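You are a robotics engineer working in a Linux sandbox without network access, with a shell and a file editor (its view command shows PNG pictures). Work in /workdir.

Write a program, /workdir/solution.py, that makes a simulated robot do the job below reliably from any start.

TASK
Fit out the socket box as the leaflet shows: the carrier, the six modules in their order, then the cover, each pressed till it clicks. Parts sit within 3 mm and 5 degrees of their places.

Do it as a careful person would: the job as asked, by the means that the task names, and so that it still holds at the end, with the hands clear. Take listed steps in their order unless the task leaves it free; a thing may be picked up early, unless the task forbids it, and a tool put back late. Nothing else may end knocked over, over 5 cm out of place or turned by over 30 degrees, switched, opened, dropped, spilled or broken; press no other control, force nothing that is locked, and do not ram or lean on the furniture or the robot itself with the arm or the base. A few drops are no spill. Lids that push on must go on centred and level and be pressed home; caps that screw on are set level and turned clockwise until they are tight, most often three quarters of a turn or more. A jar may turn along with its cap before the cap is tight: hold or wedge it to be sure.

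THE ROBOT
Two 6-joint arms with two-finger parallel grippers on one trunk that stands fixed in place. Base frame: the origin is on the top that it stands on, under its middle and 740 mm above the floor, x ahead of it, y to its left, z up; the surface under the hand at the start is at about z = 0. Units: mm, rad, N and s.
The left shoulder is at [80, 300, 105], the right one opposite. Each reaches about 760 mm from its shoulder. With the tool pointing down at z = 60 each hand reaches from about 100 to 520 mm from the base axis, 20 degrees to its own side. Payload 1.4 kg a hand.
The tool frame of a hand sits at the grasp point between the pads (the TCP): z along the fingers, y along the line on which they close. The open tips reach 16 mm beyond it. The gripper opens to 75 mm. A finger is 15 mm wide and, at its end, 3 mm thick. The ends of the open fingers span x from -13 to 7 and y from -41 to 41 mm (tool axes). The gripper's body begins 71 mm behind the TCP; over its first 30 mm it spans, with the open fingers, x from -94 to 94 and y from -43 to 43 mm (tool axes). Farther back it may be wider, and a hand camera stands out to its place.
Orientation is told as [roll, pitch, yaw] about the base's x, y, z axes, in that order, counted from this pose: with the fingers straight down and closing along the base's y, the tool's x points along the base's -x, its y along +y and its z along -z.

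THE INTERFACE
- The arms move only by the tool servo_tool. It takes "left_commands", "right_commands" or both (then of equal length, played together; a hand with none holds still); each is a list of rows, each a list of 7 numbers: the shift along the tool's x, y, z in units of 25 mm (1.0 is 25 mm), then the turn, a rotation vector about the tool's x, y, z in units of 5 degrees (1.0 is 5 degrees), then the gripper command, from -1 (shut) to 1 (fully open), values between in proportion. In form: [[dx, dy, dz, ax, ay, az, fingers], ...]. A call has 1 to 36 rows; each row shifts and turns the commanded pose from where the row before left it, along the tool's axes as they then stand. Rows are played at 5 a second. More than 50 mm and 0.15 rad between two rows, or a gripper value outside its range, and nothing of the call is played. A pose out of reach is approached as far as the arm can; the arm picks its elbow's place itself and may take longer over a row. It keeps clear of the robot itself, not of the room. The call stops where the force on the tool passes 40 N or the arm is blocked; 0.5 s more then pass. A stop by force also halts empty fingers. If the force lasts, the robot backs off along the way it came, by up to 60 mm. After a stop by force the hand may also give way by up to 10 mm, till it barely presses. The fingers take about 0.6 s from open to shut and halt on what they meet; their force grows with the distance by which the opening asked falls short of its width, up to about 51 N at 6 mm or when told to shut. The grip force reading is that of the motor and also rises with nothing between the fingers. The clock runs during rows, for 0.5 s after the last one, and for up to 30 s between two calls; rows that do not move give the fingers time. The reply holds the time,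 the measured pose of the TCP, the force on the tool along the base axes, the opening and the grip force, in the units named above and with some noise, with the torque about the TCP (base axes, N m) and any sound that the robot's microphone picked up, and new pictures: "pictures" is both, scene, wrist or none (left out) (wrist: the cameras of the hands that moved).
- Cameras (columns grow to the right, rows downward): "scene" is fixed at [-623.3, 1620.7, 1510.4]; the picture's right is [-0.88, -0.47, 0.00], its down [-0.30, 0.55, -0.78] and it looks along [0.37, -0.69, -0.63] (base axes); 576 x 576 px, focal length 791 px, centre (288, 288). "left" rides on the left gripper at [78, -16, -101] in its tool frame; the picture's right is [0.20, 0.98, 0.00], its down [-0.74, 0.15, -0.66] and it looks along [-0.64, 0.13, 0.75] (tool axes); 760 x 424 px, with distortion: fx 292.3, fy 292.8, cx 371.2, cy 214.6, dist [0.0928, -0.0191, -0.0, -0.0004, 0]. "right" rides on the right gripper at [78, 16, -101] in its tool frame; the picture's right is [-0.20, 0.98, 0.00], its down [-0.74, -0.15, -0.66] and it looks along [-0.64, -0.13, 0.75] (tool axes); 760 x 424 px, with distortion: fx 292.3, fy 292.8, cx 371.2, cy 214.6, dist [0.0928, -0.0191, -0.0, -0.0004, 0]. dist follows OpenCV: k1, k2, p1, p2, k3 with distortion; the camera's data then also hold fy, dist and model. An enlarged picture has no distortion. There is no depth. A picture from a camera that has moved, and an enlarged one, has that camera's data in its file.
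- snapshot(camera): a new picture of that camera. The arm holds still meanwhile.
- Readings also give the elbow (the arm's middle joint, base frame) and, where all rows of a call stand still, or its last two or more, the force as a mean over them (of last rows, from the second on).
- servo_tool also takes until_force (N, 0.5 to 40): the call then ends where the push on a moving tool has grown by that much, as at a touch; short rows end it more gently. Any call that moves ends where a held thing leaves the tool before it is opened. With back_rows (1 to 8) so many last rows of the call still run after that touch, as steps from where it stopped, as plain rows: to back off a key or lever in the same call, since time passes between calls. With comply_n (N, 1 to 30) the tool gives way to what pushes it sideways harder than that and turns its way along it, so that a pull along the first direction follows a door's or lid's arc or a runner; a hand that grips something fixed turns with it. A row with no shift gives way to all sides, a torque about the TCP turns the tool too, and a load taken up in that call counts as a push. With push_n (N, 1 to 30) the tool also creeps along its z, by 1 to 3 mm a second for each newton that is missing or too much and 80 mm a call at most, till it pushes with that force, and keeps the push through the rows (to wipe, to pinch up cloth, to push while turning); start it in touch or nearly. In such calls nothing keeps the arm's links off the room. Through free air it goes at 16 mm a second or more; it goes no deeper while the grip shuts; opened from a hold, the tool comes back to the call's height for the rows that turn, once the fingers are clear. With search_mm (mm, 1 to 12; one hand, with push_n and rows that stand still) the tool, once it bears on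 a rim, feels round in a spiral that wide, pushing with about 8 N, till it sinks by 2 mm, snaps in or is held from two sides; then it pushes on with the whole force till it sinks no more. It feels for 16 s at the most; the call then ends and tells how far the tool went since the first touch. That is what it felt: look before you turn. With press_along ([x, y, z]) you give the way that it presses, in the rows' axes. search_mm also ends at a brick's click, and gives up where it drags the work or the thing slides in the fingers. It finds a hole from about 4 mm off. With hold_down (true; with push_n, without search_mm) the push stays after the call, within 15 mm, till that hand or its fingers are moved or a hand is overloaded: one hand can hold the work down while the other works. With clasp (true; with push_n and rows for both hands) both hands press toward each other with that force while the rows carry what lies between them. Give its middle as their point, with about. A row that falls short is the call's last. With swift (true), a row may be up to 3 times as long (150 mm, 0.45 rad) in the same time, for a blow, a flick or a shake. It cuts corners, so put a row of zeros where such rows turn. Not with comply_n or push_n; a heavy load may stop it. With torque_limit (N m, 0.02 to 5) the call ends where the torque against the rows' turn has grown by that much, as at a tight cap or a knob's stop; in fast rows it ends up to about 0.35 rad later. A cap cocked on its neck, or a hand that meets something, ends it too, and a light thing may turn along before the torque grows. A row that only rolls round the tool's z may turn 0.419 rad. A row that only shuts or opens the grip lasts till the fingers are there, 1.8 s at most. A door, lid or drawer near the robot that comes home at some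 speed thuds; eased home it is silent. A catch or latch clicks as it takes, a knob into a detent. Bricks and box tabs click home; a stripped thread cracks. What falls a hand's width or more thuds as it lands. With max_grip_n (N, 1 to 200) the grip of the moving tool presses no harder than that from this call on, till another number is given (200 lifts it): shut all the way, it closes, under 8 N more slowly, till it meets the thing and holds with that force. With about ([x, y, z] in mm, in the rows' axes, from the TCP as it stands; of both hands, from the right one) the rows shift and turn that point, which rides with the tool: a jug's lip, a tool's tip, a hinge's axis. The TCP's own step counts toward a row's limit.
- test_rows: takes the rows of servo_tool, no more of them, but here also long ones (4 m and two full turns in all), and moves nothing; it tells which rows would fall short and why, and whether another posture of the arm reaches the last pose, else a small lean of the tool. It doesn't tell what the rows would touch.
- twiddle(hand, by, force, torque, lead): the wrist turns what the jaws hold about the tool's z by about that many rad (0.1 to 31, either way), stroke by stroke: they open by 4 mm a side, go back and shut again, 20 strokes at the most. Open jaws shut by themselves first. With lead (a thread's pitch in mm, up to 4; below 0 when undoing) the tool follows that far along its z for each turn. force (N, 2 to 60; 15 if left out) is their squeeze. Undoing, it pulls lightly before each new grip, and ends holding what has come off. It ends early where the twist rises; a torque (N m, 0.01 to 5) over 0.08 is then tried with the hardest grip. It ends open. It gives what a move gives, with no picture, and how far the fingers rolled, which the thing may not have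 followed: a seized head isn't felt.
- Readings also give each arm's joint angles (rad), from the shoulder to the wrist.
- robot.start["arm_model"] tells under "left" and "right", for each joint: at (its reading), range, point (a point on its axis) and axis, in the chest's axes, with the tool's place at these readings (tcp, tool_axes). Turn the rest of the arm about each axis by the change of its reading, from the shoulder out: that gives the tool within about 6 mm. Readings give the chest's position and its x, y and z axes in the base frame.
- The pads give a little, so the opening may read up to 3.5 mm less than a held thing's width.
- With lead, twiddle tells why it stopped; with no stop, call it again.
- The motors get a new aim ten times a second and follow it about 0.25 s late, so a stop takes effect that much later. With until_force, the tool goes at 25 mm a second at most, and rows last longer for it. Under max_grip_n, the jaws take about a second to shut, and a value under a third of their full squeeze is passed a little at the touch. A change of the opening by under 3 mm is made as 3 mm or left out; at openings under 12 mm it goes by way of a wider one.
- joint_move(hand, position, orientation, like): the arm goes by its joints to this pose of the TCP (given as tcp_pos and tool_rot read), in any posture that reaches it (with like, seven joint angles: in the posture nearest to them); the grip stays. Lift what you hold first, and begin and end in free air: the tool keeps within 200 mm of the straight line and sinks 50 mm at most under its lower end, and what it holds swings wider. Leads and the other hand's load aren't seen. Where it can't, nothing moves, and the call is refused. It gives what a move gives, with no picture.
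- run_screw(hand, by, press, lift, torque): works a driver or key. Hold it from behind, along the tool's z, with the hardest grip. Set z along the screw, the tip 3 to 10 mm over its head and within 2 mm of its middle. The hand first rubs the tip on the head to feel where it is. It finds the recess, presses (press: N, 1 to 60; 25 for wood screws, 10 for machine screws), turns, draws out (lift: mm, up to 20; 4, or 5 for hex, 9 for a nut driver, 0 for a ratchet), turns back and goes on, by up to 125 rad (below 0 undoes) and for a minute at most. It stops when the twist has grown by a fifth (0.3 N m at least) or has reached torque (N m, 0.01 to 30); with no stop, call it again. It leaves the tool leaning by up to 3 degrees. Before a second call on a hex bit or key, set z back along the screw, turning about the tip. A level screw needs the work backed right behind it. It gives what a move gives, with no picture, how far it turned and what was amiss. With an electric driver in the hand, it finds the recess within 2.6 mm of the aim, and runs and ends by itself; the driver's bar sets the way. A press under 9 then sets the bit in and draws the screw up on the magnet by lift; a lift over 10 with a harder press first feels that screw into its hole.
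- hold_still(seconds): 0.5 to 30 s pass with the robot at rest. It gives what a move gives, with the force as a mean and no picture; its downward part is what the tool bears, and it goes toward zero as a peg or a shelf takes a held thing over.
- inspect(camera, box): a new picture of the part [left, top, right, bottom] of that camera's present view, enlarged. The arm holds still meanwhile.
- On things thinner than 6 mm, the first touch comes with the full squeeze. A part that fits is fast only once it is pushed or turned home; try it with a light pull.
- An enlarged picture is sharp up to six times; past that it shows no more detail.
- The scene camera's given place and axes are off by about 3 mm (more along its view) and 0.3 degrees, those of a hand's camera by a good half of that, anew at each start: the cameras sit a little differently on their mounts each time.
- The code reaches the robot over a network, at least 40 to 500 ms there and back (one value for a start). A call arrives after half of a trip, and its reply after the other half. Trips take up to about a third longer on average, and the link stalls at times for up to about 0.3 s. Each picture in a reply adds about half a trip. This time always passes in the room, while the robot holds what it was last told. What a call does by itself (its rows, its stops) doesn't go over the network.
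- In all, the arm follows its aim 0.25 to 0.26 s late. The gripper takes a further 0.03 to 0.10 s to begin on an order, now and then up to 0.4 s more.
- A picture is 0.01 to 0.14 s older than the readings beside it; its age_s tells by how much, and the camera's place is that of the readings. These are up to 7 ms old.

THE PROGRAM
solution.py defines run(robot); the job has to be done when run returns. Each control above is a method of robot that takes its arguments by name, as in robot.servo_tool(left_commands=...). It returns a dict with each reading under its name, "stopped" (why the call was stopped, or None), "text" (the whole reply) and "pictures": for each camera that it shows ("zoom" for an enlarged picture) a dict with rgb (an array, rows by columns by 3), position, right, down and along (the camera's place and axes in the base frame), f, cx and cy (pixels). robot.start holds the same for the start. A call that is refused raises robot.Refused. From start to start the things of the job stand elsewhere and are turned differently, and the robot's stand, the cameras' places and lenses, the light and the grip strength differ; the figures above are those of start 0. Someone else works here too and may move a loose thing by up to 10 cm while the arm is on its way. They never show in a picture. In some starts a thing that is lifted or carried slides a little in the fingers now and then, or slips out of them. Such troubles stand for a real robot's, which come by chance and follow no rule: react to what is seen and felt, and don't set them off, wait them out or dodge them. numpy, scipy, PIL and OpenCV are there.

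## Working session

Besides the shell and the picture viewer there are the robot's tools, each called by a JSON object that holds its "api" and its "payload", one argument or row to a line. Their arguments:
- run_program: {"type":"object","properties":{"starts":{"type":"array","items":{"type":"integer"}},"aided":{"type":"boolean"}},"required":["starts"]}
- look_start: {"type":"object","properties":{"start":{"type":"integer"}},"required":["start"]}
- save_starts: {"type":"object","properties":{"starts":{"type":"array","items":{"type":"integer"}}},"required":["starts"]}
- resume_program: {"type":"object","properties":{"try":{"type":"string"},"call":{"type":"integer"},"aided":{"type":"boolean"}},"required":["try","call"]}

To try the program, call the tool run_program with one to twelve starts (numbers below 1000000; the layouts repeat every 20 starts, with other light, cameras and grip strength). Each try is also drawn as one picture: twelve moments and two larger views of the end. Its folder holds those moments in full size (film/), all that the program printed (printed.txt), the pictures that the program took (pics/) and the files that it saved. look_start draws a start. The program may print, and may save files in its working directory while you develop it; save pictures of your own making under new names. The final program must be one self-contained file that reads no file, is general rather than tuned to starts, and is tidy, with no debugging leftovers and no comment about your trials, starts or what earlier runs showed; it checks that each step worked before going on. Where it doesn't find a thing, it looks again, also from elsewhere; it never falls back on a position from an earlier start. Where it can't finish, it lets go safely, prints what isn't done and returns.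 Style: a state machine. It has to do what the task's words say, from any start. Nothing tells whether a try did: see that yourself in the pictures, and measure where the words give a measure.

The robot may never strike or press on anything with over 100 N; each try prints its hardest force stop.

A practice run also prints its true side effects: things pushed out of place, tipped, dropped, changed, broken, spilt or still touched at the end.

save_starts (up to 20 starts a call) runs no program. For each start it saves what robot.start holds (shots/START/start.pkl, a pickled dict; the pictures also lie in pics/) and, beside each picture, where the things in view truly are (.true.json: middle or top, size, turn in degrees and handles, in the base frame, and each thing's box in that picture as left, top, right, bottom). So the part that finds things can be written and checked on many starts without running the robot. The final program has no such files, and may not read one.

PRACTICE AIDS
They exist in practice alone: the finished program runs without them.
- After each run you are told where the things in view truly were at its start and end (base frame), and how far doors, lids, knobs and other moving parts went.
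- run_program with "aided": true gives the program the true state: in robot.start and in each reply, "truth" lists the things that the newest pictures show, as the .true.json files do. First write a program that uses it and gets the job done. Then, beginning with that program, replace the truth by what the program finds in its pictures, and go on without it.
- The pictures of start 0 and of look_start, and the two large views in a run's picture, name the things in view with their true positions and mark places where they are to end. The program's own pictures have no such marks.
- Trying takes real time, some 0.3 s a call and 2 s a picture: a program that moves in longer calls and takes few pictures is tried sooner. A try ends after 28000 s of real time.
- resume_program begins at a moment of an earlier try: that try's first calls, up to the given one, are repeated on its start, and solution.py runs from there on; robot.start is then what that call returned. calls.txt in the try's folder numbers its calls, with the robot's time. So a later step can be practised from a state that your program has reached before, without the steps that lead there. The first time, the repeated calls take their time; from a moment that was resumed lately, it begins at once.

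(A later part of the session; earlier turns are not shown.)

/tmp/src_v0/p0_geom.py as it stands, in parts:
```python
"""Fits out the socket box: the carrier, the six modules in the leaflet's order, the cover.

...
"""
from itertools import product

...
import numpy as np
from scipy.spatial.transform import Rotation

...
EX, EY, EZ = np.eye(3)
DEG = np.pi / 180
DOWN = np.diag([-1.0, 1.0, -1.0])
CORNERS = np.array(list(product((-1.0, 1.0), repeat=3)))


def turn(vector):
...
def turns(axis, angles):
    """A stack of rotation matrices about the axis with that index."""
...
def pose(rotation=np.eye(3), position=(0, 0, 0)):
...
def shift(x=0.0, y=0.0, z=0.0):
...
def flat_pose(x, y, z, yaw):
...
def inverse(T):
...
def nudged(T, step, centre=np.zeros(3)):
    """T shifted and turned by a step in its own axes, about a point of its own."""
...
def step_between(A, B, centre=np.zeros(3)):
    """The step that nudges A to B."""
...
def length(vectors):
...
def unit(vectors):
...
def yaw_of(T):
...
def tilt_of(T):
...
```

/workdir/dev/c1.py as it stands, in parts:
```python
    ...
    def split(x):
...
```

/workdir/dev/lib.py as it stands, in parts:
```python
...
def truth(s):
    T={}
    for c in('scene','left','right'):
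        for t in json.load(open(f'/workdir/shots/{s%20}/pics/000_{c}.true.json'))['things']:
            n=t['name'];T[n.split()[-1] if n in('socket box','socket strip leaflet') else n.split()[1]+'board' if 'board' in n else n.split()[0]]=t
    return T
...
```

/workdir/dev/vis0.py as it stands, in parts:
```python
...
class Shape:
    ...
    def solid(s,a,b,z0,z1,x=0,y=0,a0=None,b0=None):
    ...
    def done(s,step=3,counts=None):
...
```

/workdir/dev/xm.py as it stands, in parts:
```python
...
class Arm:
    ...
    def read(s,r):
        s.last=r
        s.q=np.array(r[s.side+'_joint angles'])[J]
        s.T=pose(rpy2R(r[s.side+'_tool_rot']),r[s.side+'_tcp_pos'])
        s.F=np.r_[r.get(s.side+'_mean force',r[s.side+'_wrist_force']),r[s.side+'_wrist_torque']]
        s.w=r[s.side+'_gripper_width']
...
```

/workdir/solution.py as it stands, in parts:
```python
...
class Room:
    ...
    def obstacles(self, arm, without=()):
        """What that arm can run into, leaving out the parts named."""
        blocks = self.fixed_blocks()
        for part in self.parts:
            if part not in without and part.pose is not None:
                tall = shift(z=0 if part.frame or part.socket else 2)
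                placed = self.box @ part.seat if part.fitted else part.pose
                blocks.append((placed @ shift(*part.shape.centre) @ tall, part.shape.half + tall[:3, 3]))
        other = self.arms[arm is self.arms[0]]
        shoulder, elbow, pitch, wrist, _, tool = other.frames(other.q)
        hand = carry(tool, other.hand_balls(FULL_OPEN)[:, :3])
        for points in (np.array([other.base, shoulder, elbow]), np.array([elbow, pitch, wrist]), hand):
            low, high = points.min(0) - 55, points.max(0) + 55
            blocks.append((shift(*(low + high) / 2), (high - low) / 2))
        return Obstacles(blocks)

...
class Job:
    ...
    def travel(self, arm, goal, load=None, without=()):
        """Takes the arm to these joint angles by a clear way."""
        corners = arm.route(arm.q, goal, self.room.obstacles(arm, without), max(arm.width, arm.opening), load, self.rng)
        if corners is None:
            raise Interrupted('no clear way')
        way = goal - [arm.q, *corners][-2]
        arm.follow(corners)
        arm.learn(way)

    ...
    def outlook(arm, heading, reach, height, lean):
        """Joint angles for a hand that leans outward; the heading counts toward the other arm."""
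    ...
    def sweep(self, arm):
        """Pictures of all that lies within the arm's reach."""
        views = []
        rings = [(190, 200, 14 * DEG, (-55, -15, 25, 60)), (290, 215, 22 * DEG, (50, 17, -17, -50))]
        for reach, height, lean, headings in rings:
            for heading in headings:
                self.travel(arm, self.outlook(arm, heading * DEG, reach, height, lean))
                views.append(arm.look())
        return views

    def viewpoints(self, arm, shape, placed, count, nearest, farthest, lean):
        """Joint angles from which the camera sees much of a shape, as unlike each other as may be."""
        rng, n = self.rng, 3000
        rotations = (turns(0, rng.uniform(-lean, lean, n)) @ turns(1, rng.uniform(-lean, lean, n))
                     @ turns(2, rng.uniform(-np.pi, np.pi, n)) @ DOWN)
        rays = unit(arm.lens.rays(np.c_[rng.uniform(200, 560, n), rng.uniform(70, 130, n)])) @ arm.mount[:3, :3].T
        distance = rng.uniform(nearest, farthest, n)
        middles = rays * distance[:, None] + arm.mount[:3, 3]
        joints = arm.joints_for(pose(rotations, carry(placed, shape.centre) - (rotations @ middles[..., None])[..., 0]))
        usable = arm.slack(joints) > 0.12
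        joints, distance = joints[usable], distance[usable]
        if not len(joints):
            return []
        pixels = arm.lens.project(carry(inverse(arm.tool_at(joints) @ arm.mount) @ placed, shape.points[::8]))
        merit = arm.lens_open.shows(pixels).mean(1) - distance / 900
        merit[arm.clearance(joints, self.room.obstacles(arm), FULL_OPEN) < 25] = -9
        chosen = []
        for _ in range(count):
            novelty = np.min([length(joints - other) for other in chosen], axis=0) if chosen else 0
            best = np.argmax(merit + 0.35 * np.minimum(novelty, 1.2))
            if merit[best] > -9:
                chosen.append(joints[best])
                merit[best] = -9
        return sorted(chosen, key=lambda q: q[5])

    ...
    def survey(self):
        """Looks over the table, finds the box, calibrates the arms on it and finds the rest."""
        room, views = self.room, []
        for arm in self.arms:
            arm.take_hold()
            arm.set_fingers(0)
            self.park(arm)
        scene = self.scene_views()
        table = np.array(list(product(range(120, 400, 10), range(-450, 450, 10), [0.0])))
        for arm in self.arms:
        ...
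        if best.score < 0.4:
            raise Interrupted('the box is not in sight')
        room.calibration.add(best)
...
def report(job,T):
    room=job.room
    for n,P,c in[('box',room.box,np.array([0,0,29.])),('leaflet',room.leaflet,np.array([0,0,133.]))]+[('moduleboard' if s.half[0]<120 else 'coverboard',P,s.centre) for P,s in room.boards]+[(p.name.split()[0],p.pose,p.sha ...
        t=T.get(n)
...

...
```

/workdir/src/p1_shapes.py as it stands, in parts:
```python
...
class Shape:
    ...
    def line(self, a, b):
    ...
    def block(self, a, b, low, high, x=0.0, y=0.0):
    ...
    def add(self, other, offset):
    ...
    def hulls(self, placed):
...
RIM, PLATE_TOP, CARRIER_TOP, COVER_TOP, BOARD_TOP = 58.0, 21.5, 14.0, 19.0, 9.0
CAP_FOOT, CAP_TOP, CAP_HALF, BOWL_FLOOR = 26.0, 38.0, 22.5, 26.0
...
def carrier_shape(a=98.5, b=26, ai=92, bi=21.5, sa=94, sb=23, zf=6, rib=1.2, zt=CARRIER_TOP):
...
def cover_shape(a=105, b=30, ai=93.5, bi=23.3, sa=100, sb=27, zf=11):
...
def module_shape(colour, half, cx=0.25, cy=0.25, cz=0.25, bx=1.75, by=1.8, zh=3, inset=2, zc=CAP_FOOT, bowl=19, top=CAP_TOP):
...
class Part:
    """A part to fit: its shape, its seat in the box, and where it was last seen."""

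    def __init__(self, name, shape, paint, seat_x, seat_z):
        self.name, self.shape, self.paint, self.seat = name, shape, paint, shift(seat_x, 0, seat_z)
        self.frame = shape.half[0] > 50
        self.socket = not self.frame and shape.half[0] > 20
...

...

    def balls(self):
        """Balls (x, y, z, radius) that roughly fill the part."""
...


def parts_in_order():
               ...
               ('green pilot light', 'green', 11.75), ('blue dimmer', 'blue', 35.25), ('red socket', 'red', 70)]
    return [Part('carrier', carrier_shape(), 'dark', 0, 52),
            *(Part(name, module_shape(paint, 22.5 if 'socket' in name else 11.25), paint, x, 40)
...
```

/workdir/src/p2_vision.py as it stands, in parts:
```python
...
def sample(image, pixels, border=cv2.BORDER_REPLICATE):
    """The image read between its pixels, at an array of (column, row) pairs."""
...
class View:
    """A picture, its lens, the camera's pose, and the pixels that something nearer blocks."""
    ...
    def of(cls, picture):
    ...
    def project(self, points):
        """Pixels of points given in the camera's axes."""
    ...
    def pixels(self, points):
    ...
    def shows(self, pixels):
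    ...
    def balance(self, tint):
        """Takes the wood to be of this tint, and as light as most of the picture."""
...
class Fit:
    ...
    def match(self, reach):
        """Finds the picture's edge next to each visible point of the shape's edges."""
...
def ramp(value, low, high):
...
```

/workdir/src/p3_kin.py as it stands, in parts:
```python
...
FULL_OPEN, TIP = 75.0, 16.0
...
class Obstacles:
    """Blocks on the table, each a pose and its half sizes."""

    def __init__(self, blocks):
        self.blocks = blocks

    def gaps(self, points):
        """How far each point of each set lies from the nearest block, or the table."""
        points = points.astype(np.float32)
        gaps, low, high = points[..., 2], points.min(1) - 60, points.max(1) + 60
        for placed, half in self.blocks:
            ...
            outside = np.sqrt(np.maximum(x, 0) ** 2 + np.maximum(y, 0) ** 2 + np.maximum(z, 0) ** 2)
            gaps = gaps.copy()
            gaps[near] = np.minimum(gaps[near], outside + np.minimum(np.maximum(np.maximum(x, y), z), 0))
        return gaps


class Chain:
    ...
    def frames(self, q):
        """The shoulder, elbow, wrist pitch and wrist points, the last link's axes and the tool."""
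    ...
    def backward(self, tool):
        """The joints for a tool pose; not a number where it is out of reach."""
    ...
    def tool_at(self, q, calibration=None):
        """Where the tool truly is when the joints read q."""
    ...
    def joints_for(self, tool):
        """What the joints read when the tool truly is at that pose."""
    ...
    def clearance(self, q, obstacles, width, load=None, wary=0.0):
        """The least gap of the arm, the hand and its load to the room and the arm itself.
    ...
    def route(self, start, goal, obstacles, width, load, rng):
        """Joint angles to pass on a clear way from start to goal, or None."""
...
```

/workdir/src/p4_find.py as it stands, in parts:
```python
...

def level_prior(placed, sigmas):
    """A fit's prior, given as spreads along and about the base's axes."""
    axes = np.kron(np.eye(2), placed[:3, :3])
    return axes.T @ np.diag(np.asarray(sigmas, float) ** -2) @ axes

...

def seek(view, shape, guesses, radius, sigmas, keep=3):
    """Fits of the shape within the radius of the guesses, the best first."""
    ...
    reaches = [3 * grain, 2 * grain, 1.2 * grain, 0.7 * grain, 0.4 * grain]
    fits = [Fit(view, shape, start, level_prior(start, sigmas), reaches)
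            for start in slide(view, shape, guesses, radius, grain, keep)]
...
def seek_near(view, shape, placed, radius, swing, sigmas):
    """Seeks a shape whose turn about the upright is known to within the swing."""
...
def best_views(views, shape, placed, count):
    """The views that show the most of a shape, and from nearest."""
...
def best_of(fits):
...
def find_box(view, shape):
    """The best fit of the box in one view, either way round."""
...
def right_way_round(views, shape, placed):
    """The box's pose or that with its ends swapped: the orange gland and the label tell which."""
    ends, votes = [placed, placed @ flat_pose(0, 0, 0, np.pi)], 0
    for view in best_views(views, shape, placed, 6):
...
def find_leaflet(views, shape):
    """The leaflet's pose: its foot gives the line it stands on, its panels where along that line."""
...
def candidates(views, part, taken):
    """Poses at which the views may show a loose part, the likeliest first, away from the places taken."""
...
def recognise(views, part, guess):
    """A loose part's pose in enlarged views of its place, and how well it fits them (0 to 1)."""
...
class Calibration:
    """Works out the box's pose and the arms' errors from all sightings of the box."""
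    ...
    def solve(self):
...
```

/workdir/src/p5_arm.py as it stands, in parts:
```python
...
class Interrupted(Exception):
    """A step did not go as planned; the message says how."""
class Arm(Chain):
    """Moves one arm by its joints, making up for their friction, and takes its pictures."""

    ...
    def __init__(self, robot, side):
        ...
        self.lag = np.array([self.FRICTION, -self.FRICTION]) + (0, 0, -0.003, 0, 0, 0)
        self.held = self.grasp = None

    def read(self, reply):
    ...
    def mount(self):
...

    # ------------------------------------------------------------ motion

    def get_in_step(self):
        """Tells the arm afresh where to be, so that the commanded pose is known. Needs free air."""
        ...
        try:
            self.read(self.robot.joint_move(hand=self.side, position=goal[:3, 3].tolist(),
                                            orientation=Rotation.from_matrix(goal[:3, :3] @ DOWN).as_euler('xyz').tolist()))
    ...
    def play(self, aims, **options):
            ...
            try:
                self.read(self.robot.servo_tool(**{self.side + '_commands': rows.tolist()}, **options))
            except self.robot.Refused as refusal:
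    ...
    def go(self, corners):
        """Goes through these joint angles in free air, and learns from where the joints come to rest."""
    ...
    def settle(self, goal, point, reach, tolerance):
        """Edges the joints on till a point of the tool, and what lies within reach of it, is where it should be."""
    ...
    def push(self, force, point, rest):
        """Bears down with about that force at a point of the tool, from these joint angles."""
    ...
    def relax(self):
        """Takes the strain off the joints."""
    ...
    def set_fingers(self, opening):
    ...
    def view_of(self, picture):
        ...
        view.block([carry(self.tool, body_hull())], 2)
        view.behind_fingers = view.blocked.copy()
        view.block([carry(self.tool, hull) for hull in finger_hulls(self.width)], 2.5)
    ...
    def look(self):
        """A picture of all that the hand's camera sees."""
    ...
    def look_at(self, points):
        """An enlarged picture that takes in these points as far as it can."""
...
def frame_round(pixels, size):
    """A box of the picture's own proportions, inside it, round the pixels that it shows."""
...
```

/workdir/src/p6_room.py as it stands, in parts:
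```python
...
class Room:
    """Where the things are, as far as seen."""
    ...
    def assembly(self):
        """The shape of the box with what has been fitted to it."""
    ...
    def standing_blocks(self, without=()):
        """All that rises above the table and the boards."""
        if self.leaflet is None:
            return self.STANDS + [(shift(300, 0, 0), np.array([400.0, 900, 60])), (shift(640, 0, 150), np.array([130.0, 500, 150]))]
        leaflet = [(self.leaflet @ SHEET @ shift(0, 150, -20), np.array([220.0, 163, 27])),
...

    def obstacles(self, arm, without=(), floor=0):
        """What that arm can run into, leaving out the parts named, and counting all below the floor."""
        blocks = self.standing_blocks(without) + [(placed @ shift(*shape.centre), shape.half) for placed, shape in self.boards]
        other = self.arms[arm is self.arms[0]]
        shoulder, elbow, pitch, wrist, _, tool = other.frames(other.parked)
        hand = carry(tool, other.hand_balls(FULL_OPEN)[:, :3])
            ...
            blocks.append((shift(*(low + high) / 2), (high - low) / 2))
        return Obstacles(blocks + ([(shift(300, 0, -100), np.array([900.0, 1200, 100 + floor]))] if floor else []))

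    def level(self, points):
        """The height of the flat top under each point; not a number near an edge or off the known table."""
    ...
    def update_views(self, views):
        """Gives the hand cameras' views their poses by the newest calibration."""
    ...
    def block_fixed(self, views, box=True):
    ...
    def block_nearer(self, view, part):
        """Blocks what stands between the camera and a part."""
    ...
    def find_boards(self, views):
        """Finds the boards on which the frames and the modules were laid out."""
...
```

```bash
cd /workdir; python3 - <<'E'
s=open('src/p3_kin.py').read()
s=s.replace('''    """Blocks on the table, each a pose and its half sizes."""

    def __init__(self, blocks):
        self.blocks = blocks
''','''    """Blocks, each a pose and its half sizes, and a floor below which all is solid."""

    def __init__(self, blocks, floor):
        self.blocks, self.floor = blocks, floor
''')
s=s.replace('from the nearest block, or the table."""','from the floor or a block near it."""')
s=s.replace("gaps, low, high = points[..., 2], points.min(1) - 60, points.max(1) + 60","gaps, low, high = points[..., 2] - self.floor, points.min(1) - 90, points.max(1) + 90")
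s=s.replace("            gaps = gaps.copy()\n","")
open('src/p3_kin.py','w').write(s)
s=open('src/p6_room.py').read()
s=s.replace("        return Obstacles(blocks + ([(shift(300, 0, -100), np.array([900.0, 1200, 100 + floor]))] if floor else []))","        return Obstacles(blocks, floor)")
s=s.replace('leaving out the parts named, and counting all below the floor."""','leaving out the parts named."""')
s=s.replace("other.frames(other.parked)","other.frames(other.parked if planning else other.q)").replace("without=(), floor=0):","without=(), floor=0, planning=False):")
s=s.replace("self.STANDS + [(shift(300, 0, 0), np.array([400.0, 900, 60])), (shift(640, 0, 150), np.array([130.0, 500, 150]))]","self.STANDS + [(shift(300, 0, 0), np.array([400.0, 900, 85])), (shift(630, 0, 150), np.array([130.0, 500, 150]))]")
open('src/p6_room.py','w').write(s)
s=open('src/p0_geom.py').read()
s=s.replace("from scipy.spatial.transform","from scipy.spatial import ConvexHull\nfrom scipy.spatial.transform")
s=s.replace("CORNERS = np.array(list(product((-1.0, 1.0), repeat=3)))\n","CORNERS = np.array(list(product((-1.0, 1.0), repeat=3)))\nHALF_TURN = np.diag([-1.0, -1.0, 1.0, 1.0])\n")
open('src/p0_geom.py','w').write(s)
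s=open('src/p1_shapes.py').read()
s=s.replace('''    def __init__(self, name, shape, paint, seat_x, seat_z):
        self.name, self.shape, self.paint, self.seat = name, shape, paint, shift(seat_x, 0, seat_z)
''','''    def __init__(self, name, shape, paint, seat, mouth, entry):
        """The part enters its place at the mouth's height over the seat, and clears all at the entry's."""
        self.name, self.shape, self.paint = name, shape, paint
        self.seat, self.mouth, self.entry = seat, mouth, entry
''')
s=s.replace('''    def balls(self):''','''    def block(self, placed):
        """The block that the part takes up at a pose, with any knob on it."""
        knob = 0 if self.frame or self.socket else 3
        return placed @ shift(*self.shape.centre + knob * EZ), self.shape.half + knob * EZ

    def balls(self):''')
a=s.index("    return [Part('carrier'")
s=s[:a]+'''    return [Part('carrier', carrier_shape(), 'dark', shift(z=RIM - 6), 6, 30),
            *(Part(name, module_shape(paint, 22.5 if 'socket' in name else 11.25), paint, shift(x, 0, 40), 26, 48)
              for name, paint, x in modules),
            Part('cover', cover_shape(), 'white', shift(z=RIM), 9, 36)]


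'''
open('src/p1_shapes.py','w').write(s)
s=open('src/p4_find.py').read()
s=s.replace('''def level_prior(placed, sigmas):
    """A fit's prior, given as spreads along and about the base's axes."""
    axes = np.kron(np.eye(2), placed[:3, :3])''','''def prior_along(frame, placed, sigmas):
    """A fit's prior, given as spreads along and about the axes of a frame."""
    axes = np.kron(np.eye(2), frame[:3, :3].T @ placed[:3, :3])''')
s=s.replace("def seek(view, shape, guesses, radius, sigmas, keep=3):","def seek(view, shape, guesses, radius, sigmas, keep=3, frame=np.eye(4)):")
s=s.replace("level_prior(start, sigmas)","prior_along(frame, start, sigmas)")
s=s.replace("placed @ flat_pose(0, 0, 0, np.pi)], 0","placed @ HALF_TURN], 0")
open('src/p4_find.py','w').write(s)
s=open('src/p5_arm.py').read()
s=s.replace('''    # ------------------------------------------------------------ motion
''','''    def outlook(self, heading, reach, height, lean):
        """Joint angles for a hand that leans outward; the heading counts toward the other arm."""
        return self.joints_for(flat_pose(*self.base, -self.sign * heading) @ pose(turns(1, -lean) @ DOWN, (reach, 0, height)))

    @property
    def parked(self):
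        return self.outlook(-65 * DEG, 190, 190, 14 * DEG)

    # ------------------------------------------------------------ motion
''')
open('src/p5_arm.py','w').write(s)
E
cat > src/p7_plan.py <<'E'
# ---------------------------------------------------------------- choosing grasps and places

HOVER, FINGER_ROOM = 45.0, 11.0
PAD = np.array([1.0, 0, 11])


def hover_over(tools, height=HOVER):
    """The tool poses raised, in the plane between the fingers."""
    closing = tools[..., :3, 1]
    return pose(position=height * unit(EZ - closing * closing[..., 2:])) @ tools


class Grasps:
    """The ways to hold a part: tool poses in its axes, widths, drawbacks, and which can seat it."""

    def __init__(self, part):
        rows, half = [], part.shape.half
        if part.frame:
            tips = 7.5 if part.paint == 'dark' else 7
            for yaw, lean, along in product((0, 180), range(-30, 31, 10), (0, -25, 25, -50, 50)):
                rows.append((yaw, lean, along, tips + self.overhang(lean), 2 * half[1], (along / 25) ** 2 + (lean / 20) ** 2, 1))
        for yaw, lean in () if part.frame else product((0, 180, 90, 270), range(-170, 181, 10)):
            width = 2 * half[1 if yaw % 180 == 0 else 0]
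            if abs(lean) <= 30:
                rows.append((yaw, lean, 0, CAP_FOOT + 2 + self.overhang(lean), width, (lean / 25) ** 2, yaw % 180 == 0))
            elif abs(lean) <= 120:
                rows.append((yaw, lean, 2.5 * np.sign(lean), 32, width, 0.5, 0))
            else:
                rows.append((yaw, lean, 0, 10, width - 3, 1, 0))
        yaw, lean, aside, height, self.widths, self.drawbacks, seats = np.array(rows, float).T
        self.poses = pose(turns(2, yaw * DEG)) @ pose(turns(1, lean * DEG) @ DOWN, np.c_[aside, 0 * aside, height]) @ shift(*-PAD)
        self.seats = seats > 0

    @staticmethod
    def overhang(lean):
        """How far a fingertip reaches below the middle of its pad."""
        return 5 * np.cos(lean * DEG) + 6 * abs(np.sin(lean * DEG))


class Plan:
    """What it costs to get a part to its seat, from each grasp and from each free place on the table."""

    SETTING_DOWN, ASKEW = 5.0, 2.0

    def __init__(self, room, part):
        self.room, self.part, self.grasps = room, part, Grasps(part)
        self.seating = np.array([self.seat_costs(arm, self.grasps.poses, self.grasps.widths) for arm in room.arms])
        self.seating[:, ~self.grasps.seats] = np.inf
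        self.onward, self.places, self.from_place = self.seating, None, None
        if self.choices().min() > self.SETTING_DOWN:
            self.add_places()

    def strain(self, arm, tools, widths, hover=HOVER, without=()):
        """How risky it is to come down to each of these tool poses; infinite where it can't be done."""
        costs = np.full(len(tools), np.inf)
        index = np.nonzero((tools[:, 2, 2] < -0.45) & (length(tools[:, :3, 3] - arm.base) < 700))[0]
        index = index[arm.slack(arm.backward(tools[index])) > -0.1]
        low, high = arm.joints_for(tools[index]), arm.joints_for(hover_over(tools[index], hover))
        slack = np.minimum(arm.slack(low), arm.slack(high))
        obstacles = self.room.obstacles(arm, (self.part, *without), planning=True)
        for width in np.unique(widths[index]):
            own = (slack > 0.03) & (widths[index] == width)
            if own.any():
                gap = np.min([arm.clearance(q[own], obstacles, min(width + FINGER_ROOM, FULL_OPEN), wary=2.5)
                              for q in (low, (low + high) / 2)], axis=0)
                costs[index[own]] = np.where(gap > 0.7, (0.1 / slack[own]) ** 2 + (3 / np.maximum(gap, 0.7)) ** 2, np.inf)
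        return costs + 1 + tools[:, 2, 2]

    def seat_costs(self, arm, grasps, widths):
        return self.strain(arm, shift(z=5) @ self.room.box @ self.part.seat @ grasps, widths, self.part.entry - 5)

    def hold_costs(self, places, without=()):
        """The cost of each grasp by each arm at each of these poses of the part."""
        tools, widths = (places[:, None] @ self.grasps.poses).reshape(-1, 4, 4), np.tile(self.grasps.widths, len(places))
        return np.array([self.strain(arm, tools, widths, without=without).reshape(len(places), -1) for arm in self.room.arms])

    def picks(self, without=()):
        """The cost of taking the part from where it lies, by arm and grasp."""
        return self.hold_costs(self.part.pose[None], without)[:, 0] + self.grasps.drawbacks

    def choices(self, without=()):
        return self.picks(without) + self.onward

    def free_places(self):
        """Poses in which the part could rest on a flat top, clear of other things."""
        part, shape, places = self.part, self.part.shape, []
        standing = Obstacles(self.room.standing_blocks((part,)), -1000)
        spots, chosen = np.array(list(product(range(140, 520, 10), range(-560, 680, 10), [20.0]))), []
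        spots = spots[np.ptp(self.room.level(spots[:, None] + CORNERS * 18), axis=1) == 0]
        room = np.minimum(standing.gaps(spots[:, None])[:, 0], 80)
        while room.max() > 40:
            chosen.append(spots[room.argmax()] * (1, 1, 0))
            room[length(spots[:, :2] - chosen[-1][:2]) < 48] = 0
        spots = np.reshape(chosen, (-1, 3))
        rests = [(np.eye(3), np.pi)] + ([] if part.frame or part.socket else [(turns(1, 85 * DEG), 2 * np.pi)])
        for rotation in np.vstack([turns(2, np.arange(12) * span / 12) @ rest for rest, span in rests]):
            corners = (shape.corners - shape.centre) @ rotation.T
            levels = self.room.level(spots[:, None] + corners * (1 if part.frame else 0.7))
            flat = np.ptp(levels, axis=1) == 0
            placed = pose(rotation, spots[flat] + (levels[flat, :1] - corners[:, 2].min()) * EZ - rotation @ shape.centre)
            places.append(placed[standing.gaps(carry(placed, part.balls()[:, :3])).min(1) > 28])
        return np.vstack(places)

    def add_places(self):
        """Also weighs the ways that set the part down once or twice."""
        self.places = self.free_places()
        if not len(self.places):
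            return
        holds = self.hold_costs(self.places)
        puts = holds
        if not self.part.frame:
            by_lean = holds.reshape(*holds.shape[:2], 4, -1)
            askew = np.minimum(np.roll(by_lean, 1, -1), np.roll(by_lean, -1, -1)).reshape(holds.shape)
            puts = np.minimum(holds, askew + self.ASKEW)
        for _ in range(2):
            self.from_place = (holds + self.grasps.drawbacks + self.onward[:, None]).min((0, 2))
            self.onward = np.minimum(self.seating, (puts + self.from_place[:, None]).min(1) + self.SETTING_DOWN)

    def best_place(self, arm):
        """Where to set down what that arm holds: the cost, and the part's pose when it is let go."""
        if self.places is None:
            self.add_places()
        tilts = (0,) if self.part.frame else (0, 5, -5, 10, -10)
        options = []
        for tilt, twin in product(tilts if len(self.places) else (), (np.eye(4), HALF_TURN)):
            turned = self.places @ twin
            axis = arm.grasp[:3, 1]
            poses = shift(z=abs(tilt) * 0.15) @ turned @ nudged(np.eye(4), np.r_[0, 0, 0, axis * tilt * DEG], self.part.shape.centre)
            costs = self.strain(arm, poses @ arm.grasp, np.full(len(poses), arm.width)) + self.ASKEW * (tilt / 10) ** 2
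            costs += np.minimum(self.from_place, 1000)
            options.append((costs.min() + self.SETTING_DOWN, poses[costs.argmin()]))
        return min(options, key=lambda option: option[0], default=(np.inf, None))


E
cat > src/p8_job.py <<'E'
# ---------------------------------------------------------------- the job

class Job:
    """The state machine. Each state does one step, checks it and returns the next state."""

    def __init__(self, robot):
        self.robot, self.rng = robot, np.random.default_rng(0)
        self.arms = [Arm(robot, 'left'), Arm(robot, 'right')]
        self.room = Room(self.arms)
        self.arm = self.part = self.plan = self.choice = self.place = None
        self.clicked = False

    # ------------------------------------------------------------ getting about

    def travel(self, arm, goal):
        """Takes the arm to these joint angles by a clear way, with the other arm out of the way."""
        self.park(self.arms[arm is self.arms[0]])
        self.move(arm, goal)

    def move(self, arm, goal):
        if arm.slack(goal) < -0.01:
            raise Interrupted('a pose is out of reach')
        if not arm.in_step:
            arm.get_in_step()
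        corners = arm.route(arm.q, goal, self.room.obstacles(arm, floor=45), max(arm.width, arm.opening), arm.load, self.rng)
        if corners is None:
            raise Interrupted('no clear way')
        arm.go(corners)

    def park(self, arm):
        if np.abs(arm.parked - arm.q).max() > 0.15:
            self.move(arm, arm.parked)
            arm.in_step = False

    def sweep(self, arm):
        """Pictures of all that lies within the arm's reach."""
        views = []
        if arm.held is None:
            arm.set_fingers(0)
        for reach, height, lean, headings in ((190, 200, 14, (-55, -15, 25, 60)), (290, 215, 22, (50, 17, -17, -50))):
            for heading in headings:
                self.travel(arm, arm.outlook(heading * DEG, reach, height, lean * DEG))
                views.append(self.without_load(arm.look()))
        return views

    @staticmethod
    def without_load(view):
        arm = view.arm
        if arm.held:
            view.block(arm.held.shape.hulls(arm.tool @ inverse(arm.grasp)), 1.5)
        return view

    def viewpoints(self, arm, shape, placed, count, nearest, farthest):
        """Joint angles from which the camera sees much of a shape, as unlike each other as may be."""
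        rng, n, middle = self.rng, 3000, carry(placed, shape.centre)
        rotations = (turns(0, rng.uniform(-0.6, 0.6, n)) @ turns(1, rng.uniform(-0.6, 0.6, n))
                     @ turns(2, rng.uniform(-np.pi, np.pi, n)) @ DOWN)
        rays = unit(arm.lens.rays(np.c_[rng.uniform(200, 560, n), rng.uniform(70, 170, n)])) @ arm.mount[:3, :3].T
        offsets = rays * rng.uniform(nearest, farthest, (n, 1)) + arm.mount[:3, 3]
        joints = arm.joints_for(pose(rotations, middle - (rotations @ offsets[..., None])[..., 0]))
        joints, chosen = joints[arm.slack(joints) > 0.12], []
        if len(joints):
            cameras = arm.tool_at(joints) @ arm.mount
            sights = cameras[:, :3, 3] - middle
            shown = arm.lens.shows(arm.lens.project(carry(inverse(cameras) @ placed, shape.points[::8]))).mean(1)
            merit = shown - length(sights) / 900 + np.minimum(unit(sights)[:, 2], 0.8)
            merit[arm.clearance(joints, self.room.obstacles(arm, floor=60, planning=True), FULL_OPEN) < 25] = -9
            traits = joints if count > 3 else 2 * unit(sights)
            for _ in range(count):
                novelty = np.min([length(traits - traits[k]) for k in chosen], axis=0) if chosen else 0
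                best = np.argmax(merit + 0.35 * np.minimum(novelty, 1.2))
                if merit[best] > -9:
                    chosen.append(best)
                    merit[best] = -9
        return sorted(joints[chosen], key=lambda q: q[5])

    # ------------------------------------------------------------ looking

    def scene_view(self, middle, half):
        wide = View.of(self.robot.start['pictures']['scene'])
        box = frame_round(wide.pixels(middle + CORNERS * half), wide.size)
        return View.of(self.robot.inspect(camera='scene', box=box)['pictures']['zoom'])

    def locate_box(self, views):
        """Finds the box anywhere in the views."""
        shape, best = self.room.assembly(), None
        for view in best_views(views, shape, shift(270, 50), 9):
            best = best_of([best, find_box(view, shape)])
            if best.edges > 0.6 and best.seen > 0.6:
                break
        if best is None or best.edges < 0.45:
            raise Interrupted('the box is not in sight')
        self.room.box = right_way_round(views, shape, flat_pose(*best.pose[:2, 3], 0, yaw_of(best.pose)))

    def calibrate(self, views):
        """Calibrates the arms on the box, from the views given and from more that are taken for it."""
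        room, shape = self.room, self.room.box_shape
        calibration = Calibration(self.arms, room.box)

        def sight(view):
            known = sum(sighting[0] is view.arm for sighting in calibration.sightings) > 1
            room.update_views([view])
            fit = seek_near(view, shape, room.box, 25 if known else 70, (3 if known else 7) * DEG, (30, 30, 15, 0.06, 0.06, 0.1))
            good = fit.edges > 0.6 and fit.seen > 0.4
            if good:
                calibration.add(fit)
                calibration.solve()
                room.box = calibration.box
            return good

        for arm in self.arms:
            for view in best_views([view for view in views if view.arm is arm], shape, room.box, 4):
                sight(view)
        for arm in self.arms:
            failures = 0
            for goal in self.viewpoints(arm, shape, room.box, 8, 200, 420):
                self.travel(arm, goal)
                failures += not sight(arm.look_at(carry(room.box, shape.corners)))
                if failures > 2:
                    raise Interrupted('the box is not where it was')
        room.update_views(views)

    def study(self, part, guess):
        """Looks closely at a place from two sides; notes the part's pose if it lies there."""
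        shape, views = part.shape, []
        middle = carry(guess, shape.centre)
        for arm in sorted(self.arms, key=lambda arm: length(arm.base - middle)):
            for goal in [] if views or arm.held else self.viewpoints(arm, shape, guess, 2, 190, 400):
                self.travel(arm, goal)
                views.append(arm.look_at(middle + (carry(guess, shape.corners) - middle) * (1.2 if part.frame else 1.7)))
        merit, placed = recognise(views, part, guess) if views else (0, None)
        self.note('study', part, merit, placed, views, guess)
        if merit > 0.5:
            part.pose = placed
        return merit > 0.5

    def note(self, *what):
        pass

    def find_parts(self, views):
        """Finds each part that is neither fitted nor held, the most distinctive first."""
        room = self.room
        wanted = [part for part in room.parts if not part.fitted and all(arm.held is not part for arm in self.arms)]
        for part in wanted:
            part.pose = None
        room.block_fixed(views)
        for part in sorted(wanted, key=lambda part: (not part.frame, part.paint in ('white', 'dark'), part.paint == 'dark')):
            taken = [other.middle for other in room.loose if not other.frame]
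            if any(self.study(part, guess) for guess in islice(candidates(views, part, taken), 4)):
                for view in views:
                    view.block(part.shape.hulls(part.pose), 1)

    def watch(self, arm, part):
        """Fits a loose part anew from where the hand is."""
        view = arm.look_at(part.middle + (carry(part.pose, part.shape.corners) - part.middle) * (1.1 if part.frame else 1.5))
        self.room.block_nearer(view, part)
        fit = seek_near(view, part.shape, part.pose, 12, (3 if part.frame else 10) * DEG, (8, 8, 4, 0.08, 0.08, 0.15))
        merit, placed = fit.score / ramp(fit.seen, -0.1, 0.6), fit.pose
        if merit < 0.55 and not part.frame:
            merit, placed = max((merit, placed), recognise([view], part, part.pose), key=lambda entry: entry[0])
        self.note('watch', part, merit, placed, [view], part.pose)
        if merit < 0.45 or fit.seen < 0.2:
            part.pose = None
            raise Interrupted(f'the {part.name} is not where it was')
        part.pose = placed

    def check_hold(self, arm, view=None):
        """Checks that the part is still in the fingers, and sees how it sits there."""
        part, tool = arm.held, arm.tool
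        if arm.width < arm.held_width - 6:
            arm.held = part.pose = None
            raise Interrupted(f'the {part.name} is not in the fingers')
        placed = tool @ inverse(arm.grasp)
        view = view or arm.look_at(part.shape.corners @ placed[:3, :3].T * 1.0 + placed[:3, 3] + CORNERS * 8)
        view.blocked, tool = view.behind_fingers, arm.tool
        placed = tool @ inverse(arm.grasp)
        swings = np.arange(-3, 4) * (2 if part.frame else 6) * DEG
        guesses = [nudged(tool, np.array([0, 0, 0, 0, swing, 0]), PAD) @ inverse(arm.grasp) for swing in swings]
        guesses.sort(key=lambda guess: length(step_between(guess, placed)))
        fit = seek(view, part.shape, guesses, 8, (4, 2, 3, 0.03, 0.15, 0.03), 3, tool)[0]
        self.note('hold', part, fit.score, fit.pose, [view], placed)
        if fit.edges > 0.4:
            arm.grasp = inverse(fit.pose) @ tool

    def watch_box(self, arm):
        """Fits the box anew from where the hand is."""
        room = self.room
        view, shape = self.without_load(arm.look()), room.assembly()
        fit = seek_near(view, shape, room.box, 8, 1.5 * DEG, (5, 5, 4, 0.015, 0.015, 0.03))
        self.note('box', self.part, fit.edges, fit.pose, [view], room.box)
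        if fit.edges < 0.45 or fit.seen < 0.1:
            raise Interrupted('the box is not where it was')
        room.box = fit.pose

    # ------------------------------------------------------------ states

    def survey(self):
        """Looks over the table, finds the box, calibrates the arms on it and finds the rest."""
        room, views = self.room, []
        for arm in self.arms:
            self.park(arm)
        scene = [self.scene_view((270, 50, 30), (140, 210, 0)), self.scene_view((540, 80, 130), (60, 350, 130))]
        table = np.array(list(product(range(120, 400, 10), range(-450, 450, 10), [0.0])))
        for arm in self.arms:
            own = self.sweep(arm)
            arm.tint = np.median(np.vstack([sample(view.image, view.pixels(table))[
                view.shows(view.pixels(table)) & (length(table - view.camera[:3, 3]) < 450)] for view in own]), axis=0)
            for view in own:
                view.balance(arm.tint)
            views += own
        self.locate_box(views + scene[:1])
        self.calibrate(views)
        room.leaflet = find_leaflet(views + scene[1:], room.leaflet_shape)
        if room.leaflet is None:
            raise Interrupted('the leaflet is not in sight')
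        self.find_parts(views)
        room.find_boards(views)
        self.note('survey', views)
        return self.choose

    def search(self):
        """Looks for the box and the parts again."""
        views = [view for arm in self.arms for view in self.sweep(arm)]
        self.locate_box(views)
        self.find_parts(views)
        return self.choose

    def choose(self):
        """Picks the next part, and the arm and grasp to take it with."""
        holding = [arm for arm in self.arms if arm.held]
        if holding:
            self.arm, self.part = holding[0], holding[0].held
            self.plan = Plan(self.room, self.part)
            return self.carry
        self.part = next((part for part in self.room.parts if not part.fitted), None)
        if self.part is None:
            return None
        if self.part.pose is None:
            raise Interrupted(f'the {self.part.name} is not in sight')
        self.plan = Plan(self.room, self.part)
        costs = self.plan.choices()
        if costs.min() == np.inf:
            raise Interrupted(f'the {self.part.name} is out of reach')
        side, self.choice = np.unravel_index(costs.argmin(), costs.shape)
        self.arm = self.arms[side]
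        self.note('choice', costs.min())
        return self.pick

    def pick(self):
        """Comes over the part, looks, goes down, grips and lifts."""
        arm, part, grasps = self.arm, self.part, self.plan.grasps
        width = grasps.widths[self.choice]
        self.travel(arm, arm.joints_for(hover_over(part.pose @ grasps.poses[self.choice])))
        arm.set_fingers(min(width + FINGER_ROOM, FULL_OPEN))
        self.watch(arm, part)
        goal, costs = part.pose @ grasps.poses[self.choice], self.plan.choices()
        way = step_between(arm.tool, hover_over(goal))
        if length(way[:3]) > 20 or length(way[3:]) > 15 * DEG or not costs[self.arms.index(arm), self.choice] < costs.min() + 8:
            return self.choose
        arm.line(hover_over(goal, 30))
        arm.line(hover_over(goal, 18))
        self.watch(arm, part)
        goal = part.pose @ grasps.poses[self.choice]
        arm.line(hover_over(goal, 13))
        arm.settle(hover_over(goal, 13), PAD, 25, 1.2)
        arm.line(goal, 6)
        arm.settle(goal, PAD, 25, 1.2)
        miss = carry(goal, PAD) - carry(arm.tool, PAD)
        self.note('down', miss)
        if length(miss) > 4:
            raise Interrupted(f'the fingers did not get round the {part.name}')
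        arm.set_fingers(0)
        self.note('grip', arm.width, width)
        if not width - 5 < arm.width < width + 2.5:
            raise Interrupted(f'the fingers did not close on the {part.name}')
        arm.held, arm.held_width, arm.grasp = part, arm.width, inverse(part.pose) @ arm.tool
        arm.line(hover_over(arm.tool))
        self.check_hold(arm)
        return self.carry

    def carry(self):
        """Decides between taking the part to its seat and setting it down for a better grasp."""
        arm, part = self.arm, self.part
        twins = np.array([arm.grasp, HALF_TURN @ arm.grasp])
        costs = self.plan.seat_costs(arm, twins, np.full(2, arm.width))
        upright = arm.grasp[2, 2] < -np.cos(38 * DEG) and abs(arm.grasp[1, 1]) > 0.9
        seating = costs.min() if upright and part is self.next_part() else np.inf
        if seating > Plan.SETTING_DOWN:
            cost, self.place = self.plan.best_place(arm)
            self.note('carry', seating, cost)
            if cost < seating:
                return self.set_down
        if seating == np.inf:
            raise Interrupted(f'there is no place for the {part.name}')
        arm.grasp = twins[costs.argmin()]
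        return self.insert

    def next_part(self):
        return next((part for part in self.room.parts if not part.fitted), None)

    def set_down(self):
        """Sets the part down, lets go and sees how it stands."""
        arm, part = self.arm, self.part
        self.travel(arm, arm.joints_for(hover_over(self.place @ arm.grasp)))
        self.check_hold(arm)
        goal = self.place @ arm.grasp
        arm.line(hover_over(goal, 8))
        arm.line(hover_over(goal, -1), 4)
        arm.relax()
        part.pose = arm.tool @ inverse(arm.grasp)
        self.let_go(arm, HOVER)
        self.watch(arm, part)
        return self.choose

    def let_go(self, arm, rise):
        arm.held = None
        arm.set_fingers(min(arm.held_width + FINGER_ROOM + 2, FULL_OPEN))
        arm.line(hover_over(arm.tool, rise))

    def over_seat(self, height):
        return self.room.box @ shift(z=height) @ self.part.seat @ self.arm.grasp

    def insert(self):
        """Steers the part over its place by sight and lowers it in."""
        arm, part = self.arm, self.part
        self.travel(arm, arm.joints_for(self.over_seat(part.entry)))
        for height, tolerance in ((part.entry - 3, 1.5), (part.mouth + 3, 0.8), (part.mouth + 2.5, 0.6)):
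            self.watch_box(arm)
            self.check_hold(arm)
            goal = self.over_seat(height)
            if length(step_between(arm.tool, goal)[:3]) > 2.5:
                arm.line(goal, 6)
            ok = arm.settle(goal, carry(inverse(arm.grasp), np.zeros(3)), part.shape.half[0], tolerance)
            self.note('over', ok)
        self.clicked = arm.line(self.over_seat(0), 4)
        self.note('lowered', self.clicked)
        return self.press

    def press(self):
        """Presses the part home through the grip."""
        arm, part = self.arm, self.part
        rest = arm.joints_for(self.over_seat(0))
        for force in (6, 12, 18, 24, 30):
            if self.clicked:
                break
            self.clicked = arm.push(force, PAD, rest)
            self.note('pushed', force, self.clicked)
        arm.relax()
        part.pose = arm.tool @ inverse(arm.grasp)
        self.let_go(arm, 30)
        return self.verify

    def verify(self):
        """Sees whether the part sits in its place."""
        arm, part = self.arm, self.part
        self.watch_box(arm)
        part.pose = self.room.box @ part.seat
        self.watch(arm, part)
        self.note('verify', step_between(self.room.box @ part.seat, part.pose))
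        part.fitted = True
        arm.line(hover_over(arm.tool, 20))
        return self.choose


E
sed -i 's/^from itertools import product/from itertools import islice, product/' src/p0_geom.py
python3 - <<'E'
s=open('/workdir/src/p5_arm.py').read()
s=s.replace("self.held = self.grasp = None","self.held = self.held_width = self.grasp = None")
open('/workdir/src/p5_arm.py','w').write(s)
s=open('/workdir/src/p7_plan.py').read()
s=s.replace("        if self.choices().min() > self.SETTING_DOWN:","        if part in room.loose and self.choices().min() > self.SETTING_DOWN:")
open('/workdir/src/p7_plan.py','w').write(s)
E
cat > dev/hooks.py <<'E'
import pickle as _pk,time as _tm,re as _re,copy as _cp
np.set_printoptions(precision=1,suppress=True,linewidth=190)
cv2.setNumThreads(1)
K6=np.array([1,1,1,57.3,57.3,57.3]);LOG=[];_T0=_tm.process_time();TR={};NC=[0];PL=[]
def say(*a):print(f'[{NC[0]} {_tm.process_time()-_T0:.0f}]',*a,flush=True)
def tname(n):return n.split()[-1] if n in('socket box','socket strip leaflet') else n.split()[1]+'board' if 'board' in n else n.split()[0]
def ttruth(r):return {tname(t['name']):t for t in r.get('truth') or []}
def keep(**k):LOG.append(k)
class Spy:
    def __init__(s,r):s.r=r;s.start=r.start;s.Refused=r.Refused;TR.update(ttruth(r.start))
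    def __getattr__(s,n):
        if n[0]=='_':raise AttributeError(n)
        def call(**k):
            try:o=getattr(s.r,n)(**k)
            except s.Refused as e:say('REFUSED',n,e);raise
            NC[0]+=1;TR.update(ttruth(o))
            extra=[l for l in o['text'].split('\n') if not _re.match(r'(time|left_|right_|chest|(left|right) joints allow)',l)]
            if n in('servo_tool','joint_move') and (extra or o['stopped']):say('TEXT',o['stopped'],' | '.join(extra)[:300])
            return o
        return call
def packview(v):
    d=dict(v.__dict__);d['arm']=v.arm and v.arm.side;d['image']=cv2.imencode('.jpg',np.clip(v.image,0,255).round().astype(np.uint8),[1,97,cv2.IMWRITE_JPEG_SAMPLING_FACTOR,cv2.IMWRITE_JPEG_SAMPLING_FACTOR_444])[1]
    for k in('blocked','behind_fingers'):
        if k in d:d[k]=cv2.imencode('.png',d[k])[1]
    return d
def vs(part,P):
    t=TR.get(part.name.split()[0])
    return f"{carry(P,part.shape.centre)-t['centre']} tilt {tilt_of(P)/DEG:.0f}/{t['tilt']} yaw {(yaw_of(P)/DEG-t['yaw']+90)%180-90:.0f}" if t and P is not None else ''
def report(job):
    room=job.room
    for n,P,c in[('box',room.box,np.array([0,0,29.])),('leaflet',room.leaflet,np.array([0,0,133.]))]+[('moduleboard' if s.half[0]<120 else 'coverboard',P,s.centre) for P,s in room.boards]:
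        t=TR.get(n)
        if t:say(n,carry(P,c)-t['centre'],f'yaw {(yaw_of(P)/DEG-t["yaw"]+180)%360-180:.1f}')
    say('missing',[p.name for p in room.parts if p.pose is None])
    for a in job.arms:say(a.side,a.calibration[:6]/DEG,a.calibration[9:15]*K6,a.calibration[15:]*K6)
def _note(job,tag,*w):
    arm=job.arm;room=job.room
    off=lambda:step_between(room.box@job.part.seat,arm.tool@inverse(arm.grasp))*K6
    if tag in('study','watch','hold','box'):
        part,m,P,views,guess=w
        keep(tag=tag,n=NC[0],part=part.name,m=m,P=P,guess=guess,views=[packview(v) for v in views],tool=arm and arm.tool,fitted=[p.fitted for p in room.parts],box=room.box,truth=dict(TR),width=arm and arm.width)
        if P is None:return say(tag,part.name,'no view')
        d=step_between(guess,P,part.shape.centre if tag!='box' else part.seat[:3,3]+26*EZ)*K6
        say(tag,part.name.split()[0],f'{m:.2f}',d if tag!='study' else '',vs(part,P) if tag in('study','watch') else f'inhand {carry(inverse(arm.tool)@P,part.shape.centre)} {(inverse(arm.tool)@P)[1,:3]*57.3}' if tag=='hold' else '')
    elif tag=='survey':keep(tag=tag,views=[packview(v) for v in w[0]],truth=dict(TR),parts=[p.pose for p in room.parts],box=room.box,leaflet=room.leaflet,cal=[a.calibration for a in job.arms]);report(job)
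    elif tag=='choice':g=job.plan.grasps.poses[job.choice];say('CHOICE',job.part.name,arm.side,f'cost {w[0]:.1f} lean {np.arccos(-g[2,2])/DEG:.0f} tool tilt {np.arccos(-(job.part.pose@g)[2,2])/DEG:.0f} seat',job.plan.seating[job.arms.index(arm),job.choice])
    elif tag in('over','lowered','pushed'):say(tag,*w,off(),'F',arm.reply[arm.side+'_wrist_force'],'w',arm.width)
    elif tag=='verify':say(tag,w[0]*K6,*w[1:])
    else:say(tag,*w)
Job.note=_note
def dump():_pk.dump(LOG,open('log.pkl','wb'))
def checkpoint(job,name):
    r=job.robot;job.robot=None
    for a in job.arms:a.robot=None;a.reply={k:v for k,v in a.reply.items() if k!='pictures'};a.lens.image=None
    _pk.dump((job,name,NC[0],TR),open(f'ck{NC[0]}.pkl','wb'));job.robot=r
    for a in job.arms:a.robot=r
E
cat > dev/x3.py <<'E'
def run(robot):
    job=Job(Spy(robot));state=job.survey
    try:
        for k in range(60):
            say('==',state.__name__);state=state()
            if state is None or STOP(job,state):break
    except Interrupted as e:say('INTERRUPTED',e)
    finally:dump()
STOP=lambda job,state:job.room.parts[2].fitted
E
./build.sh hooks.py x3.py && echo built
```

```text
built
```

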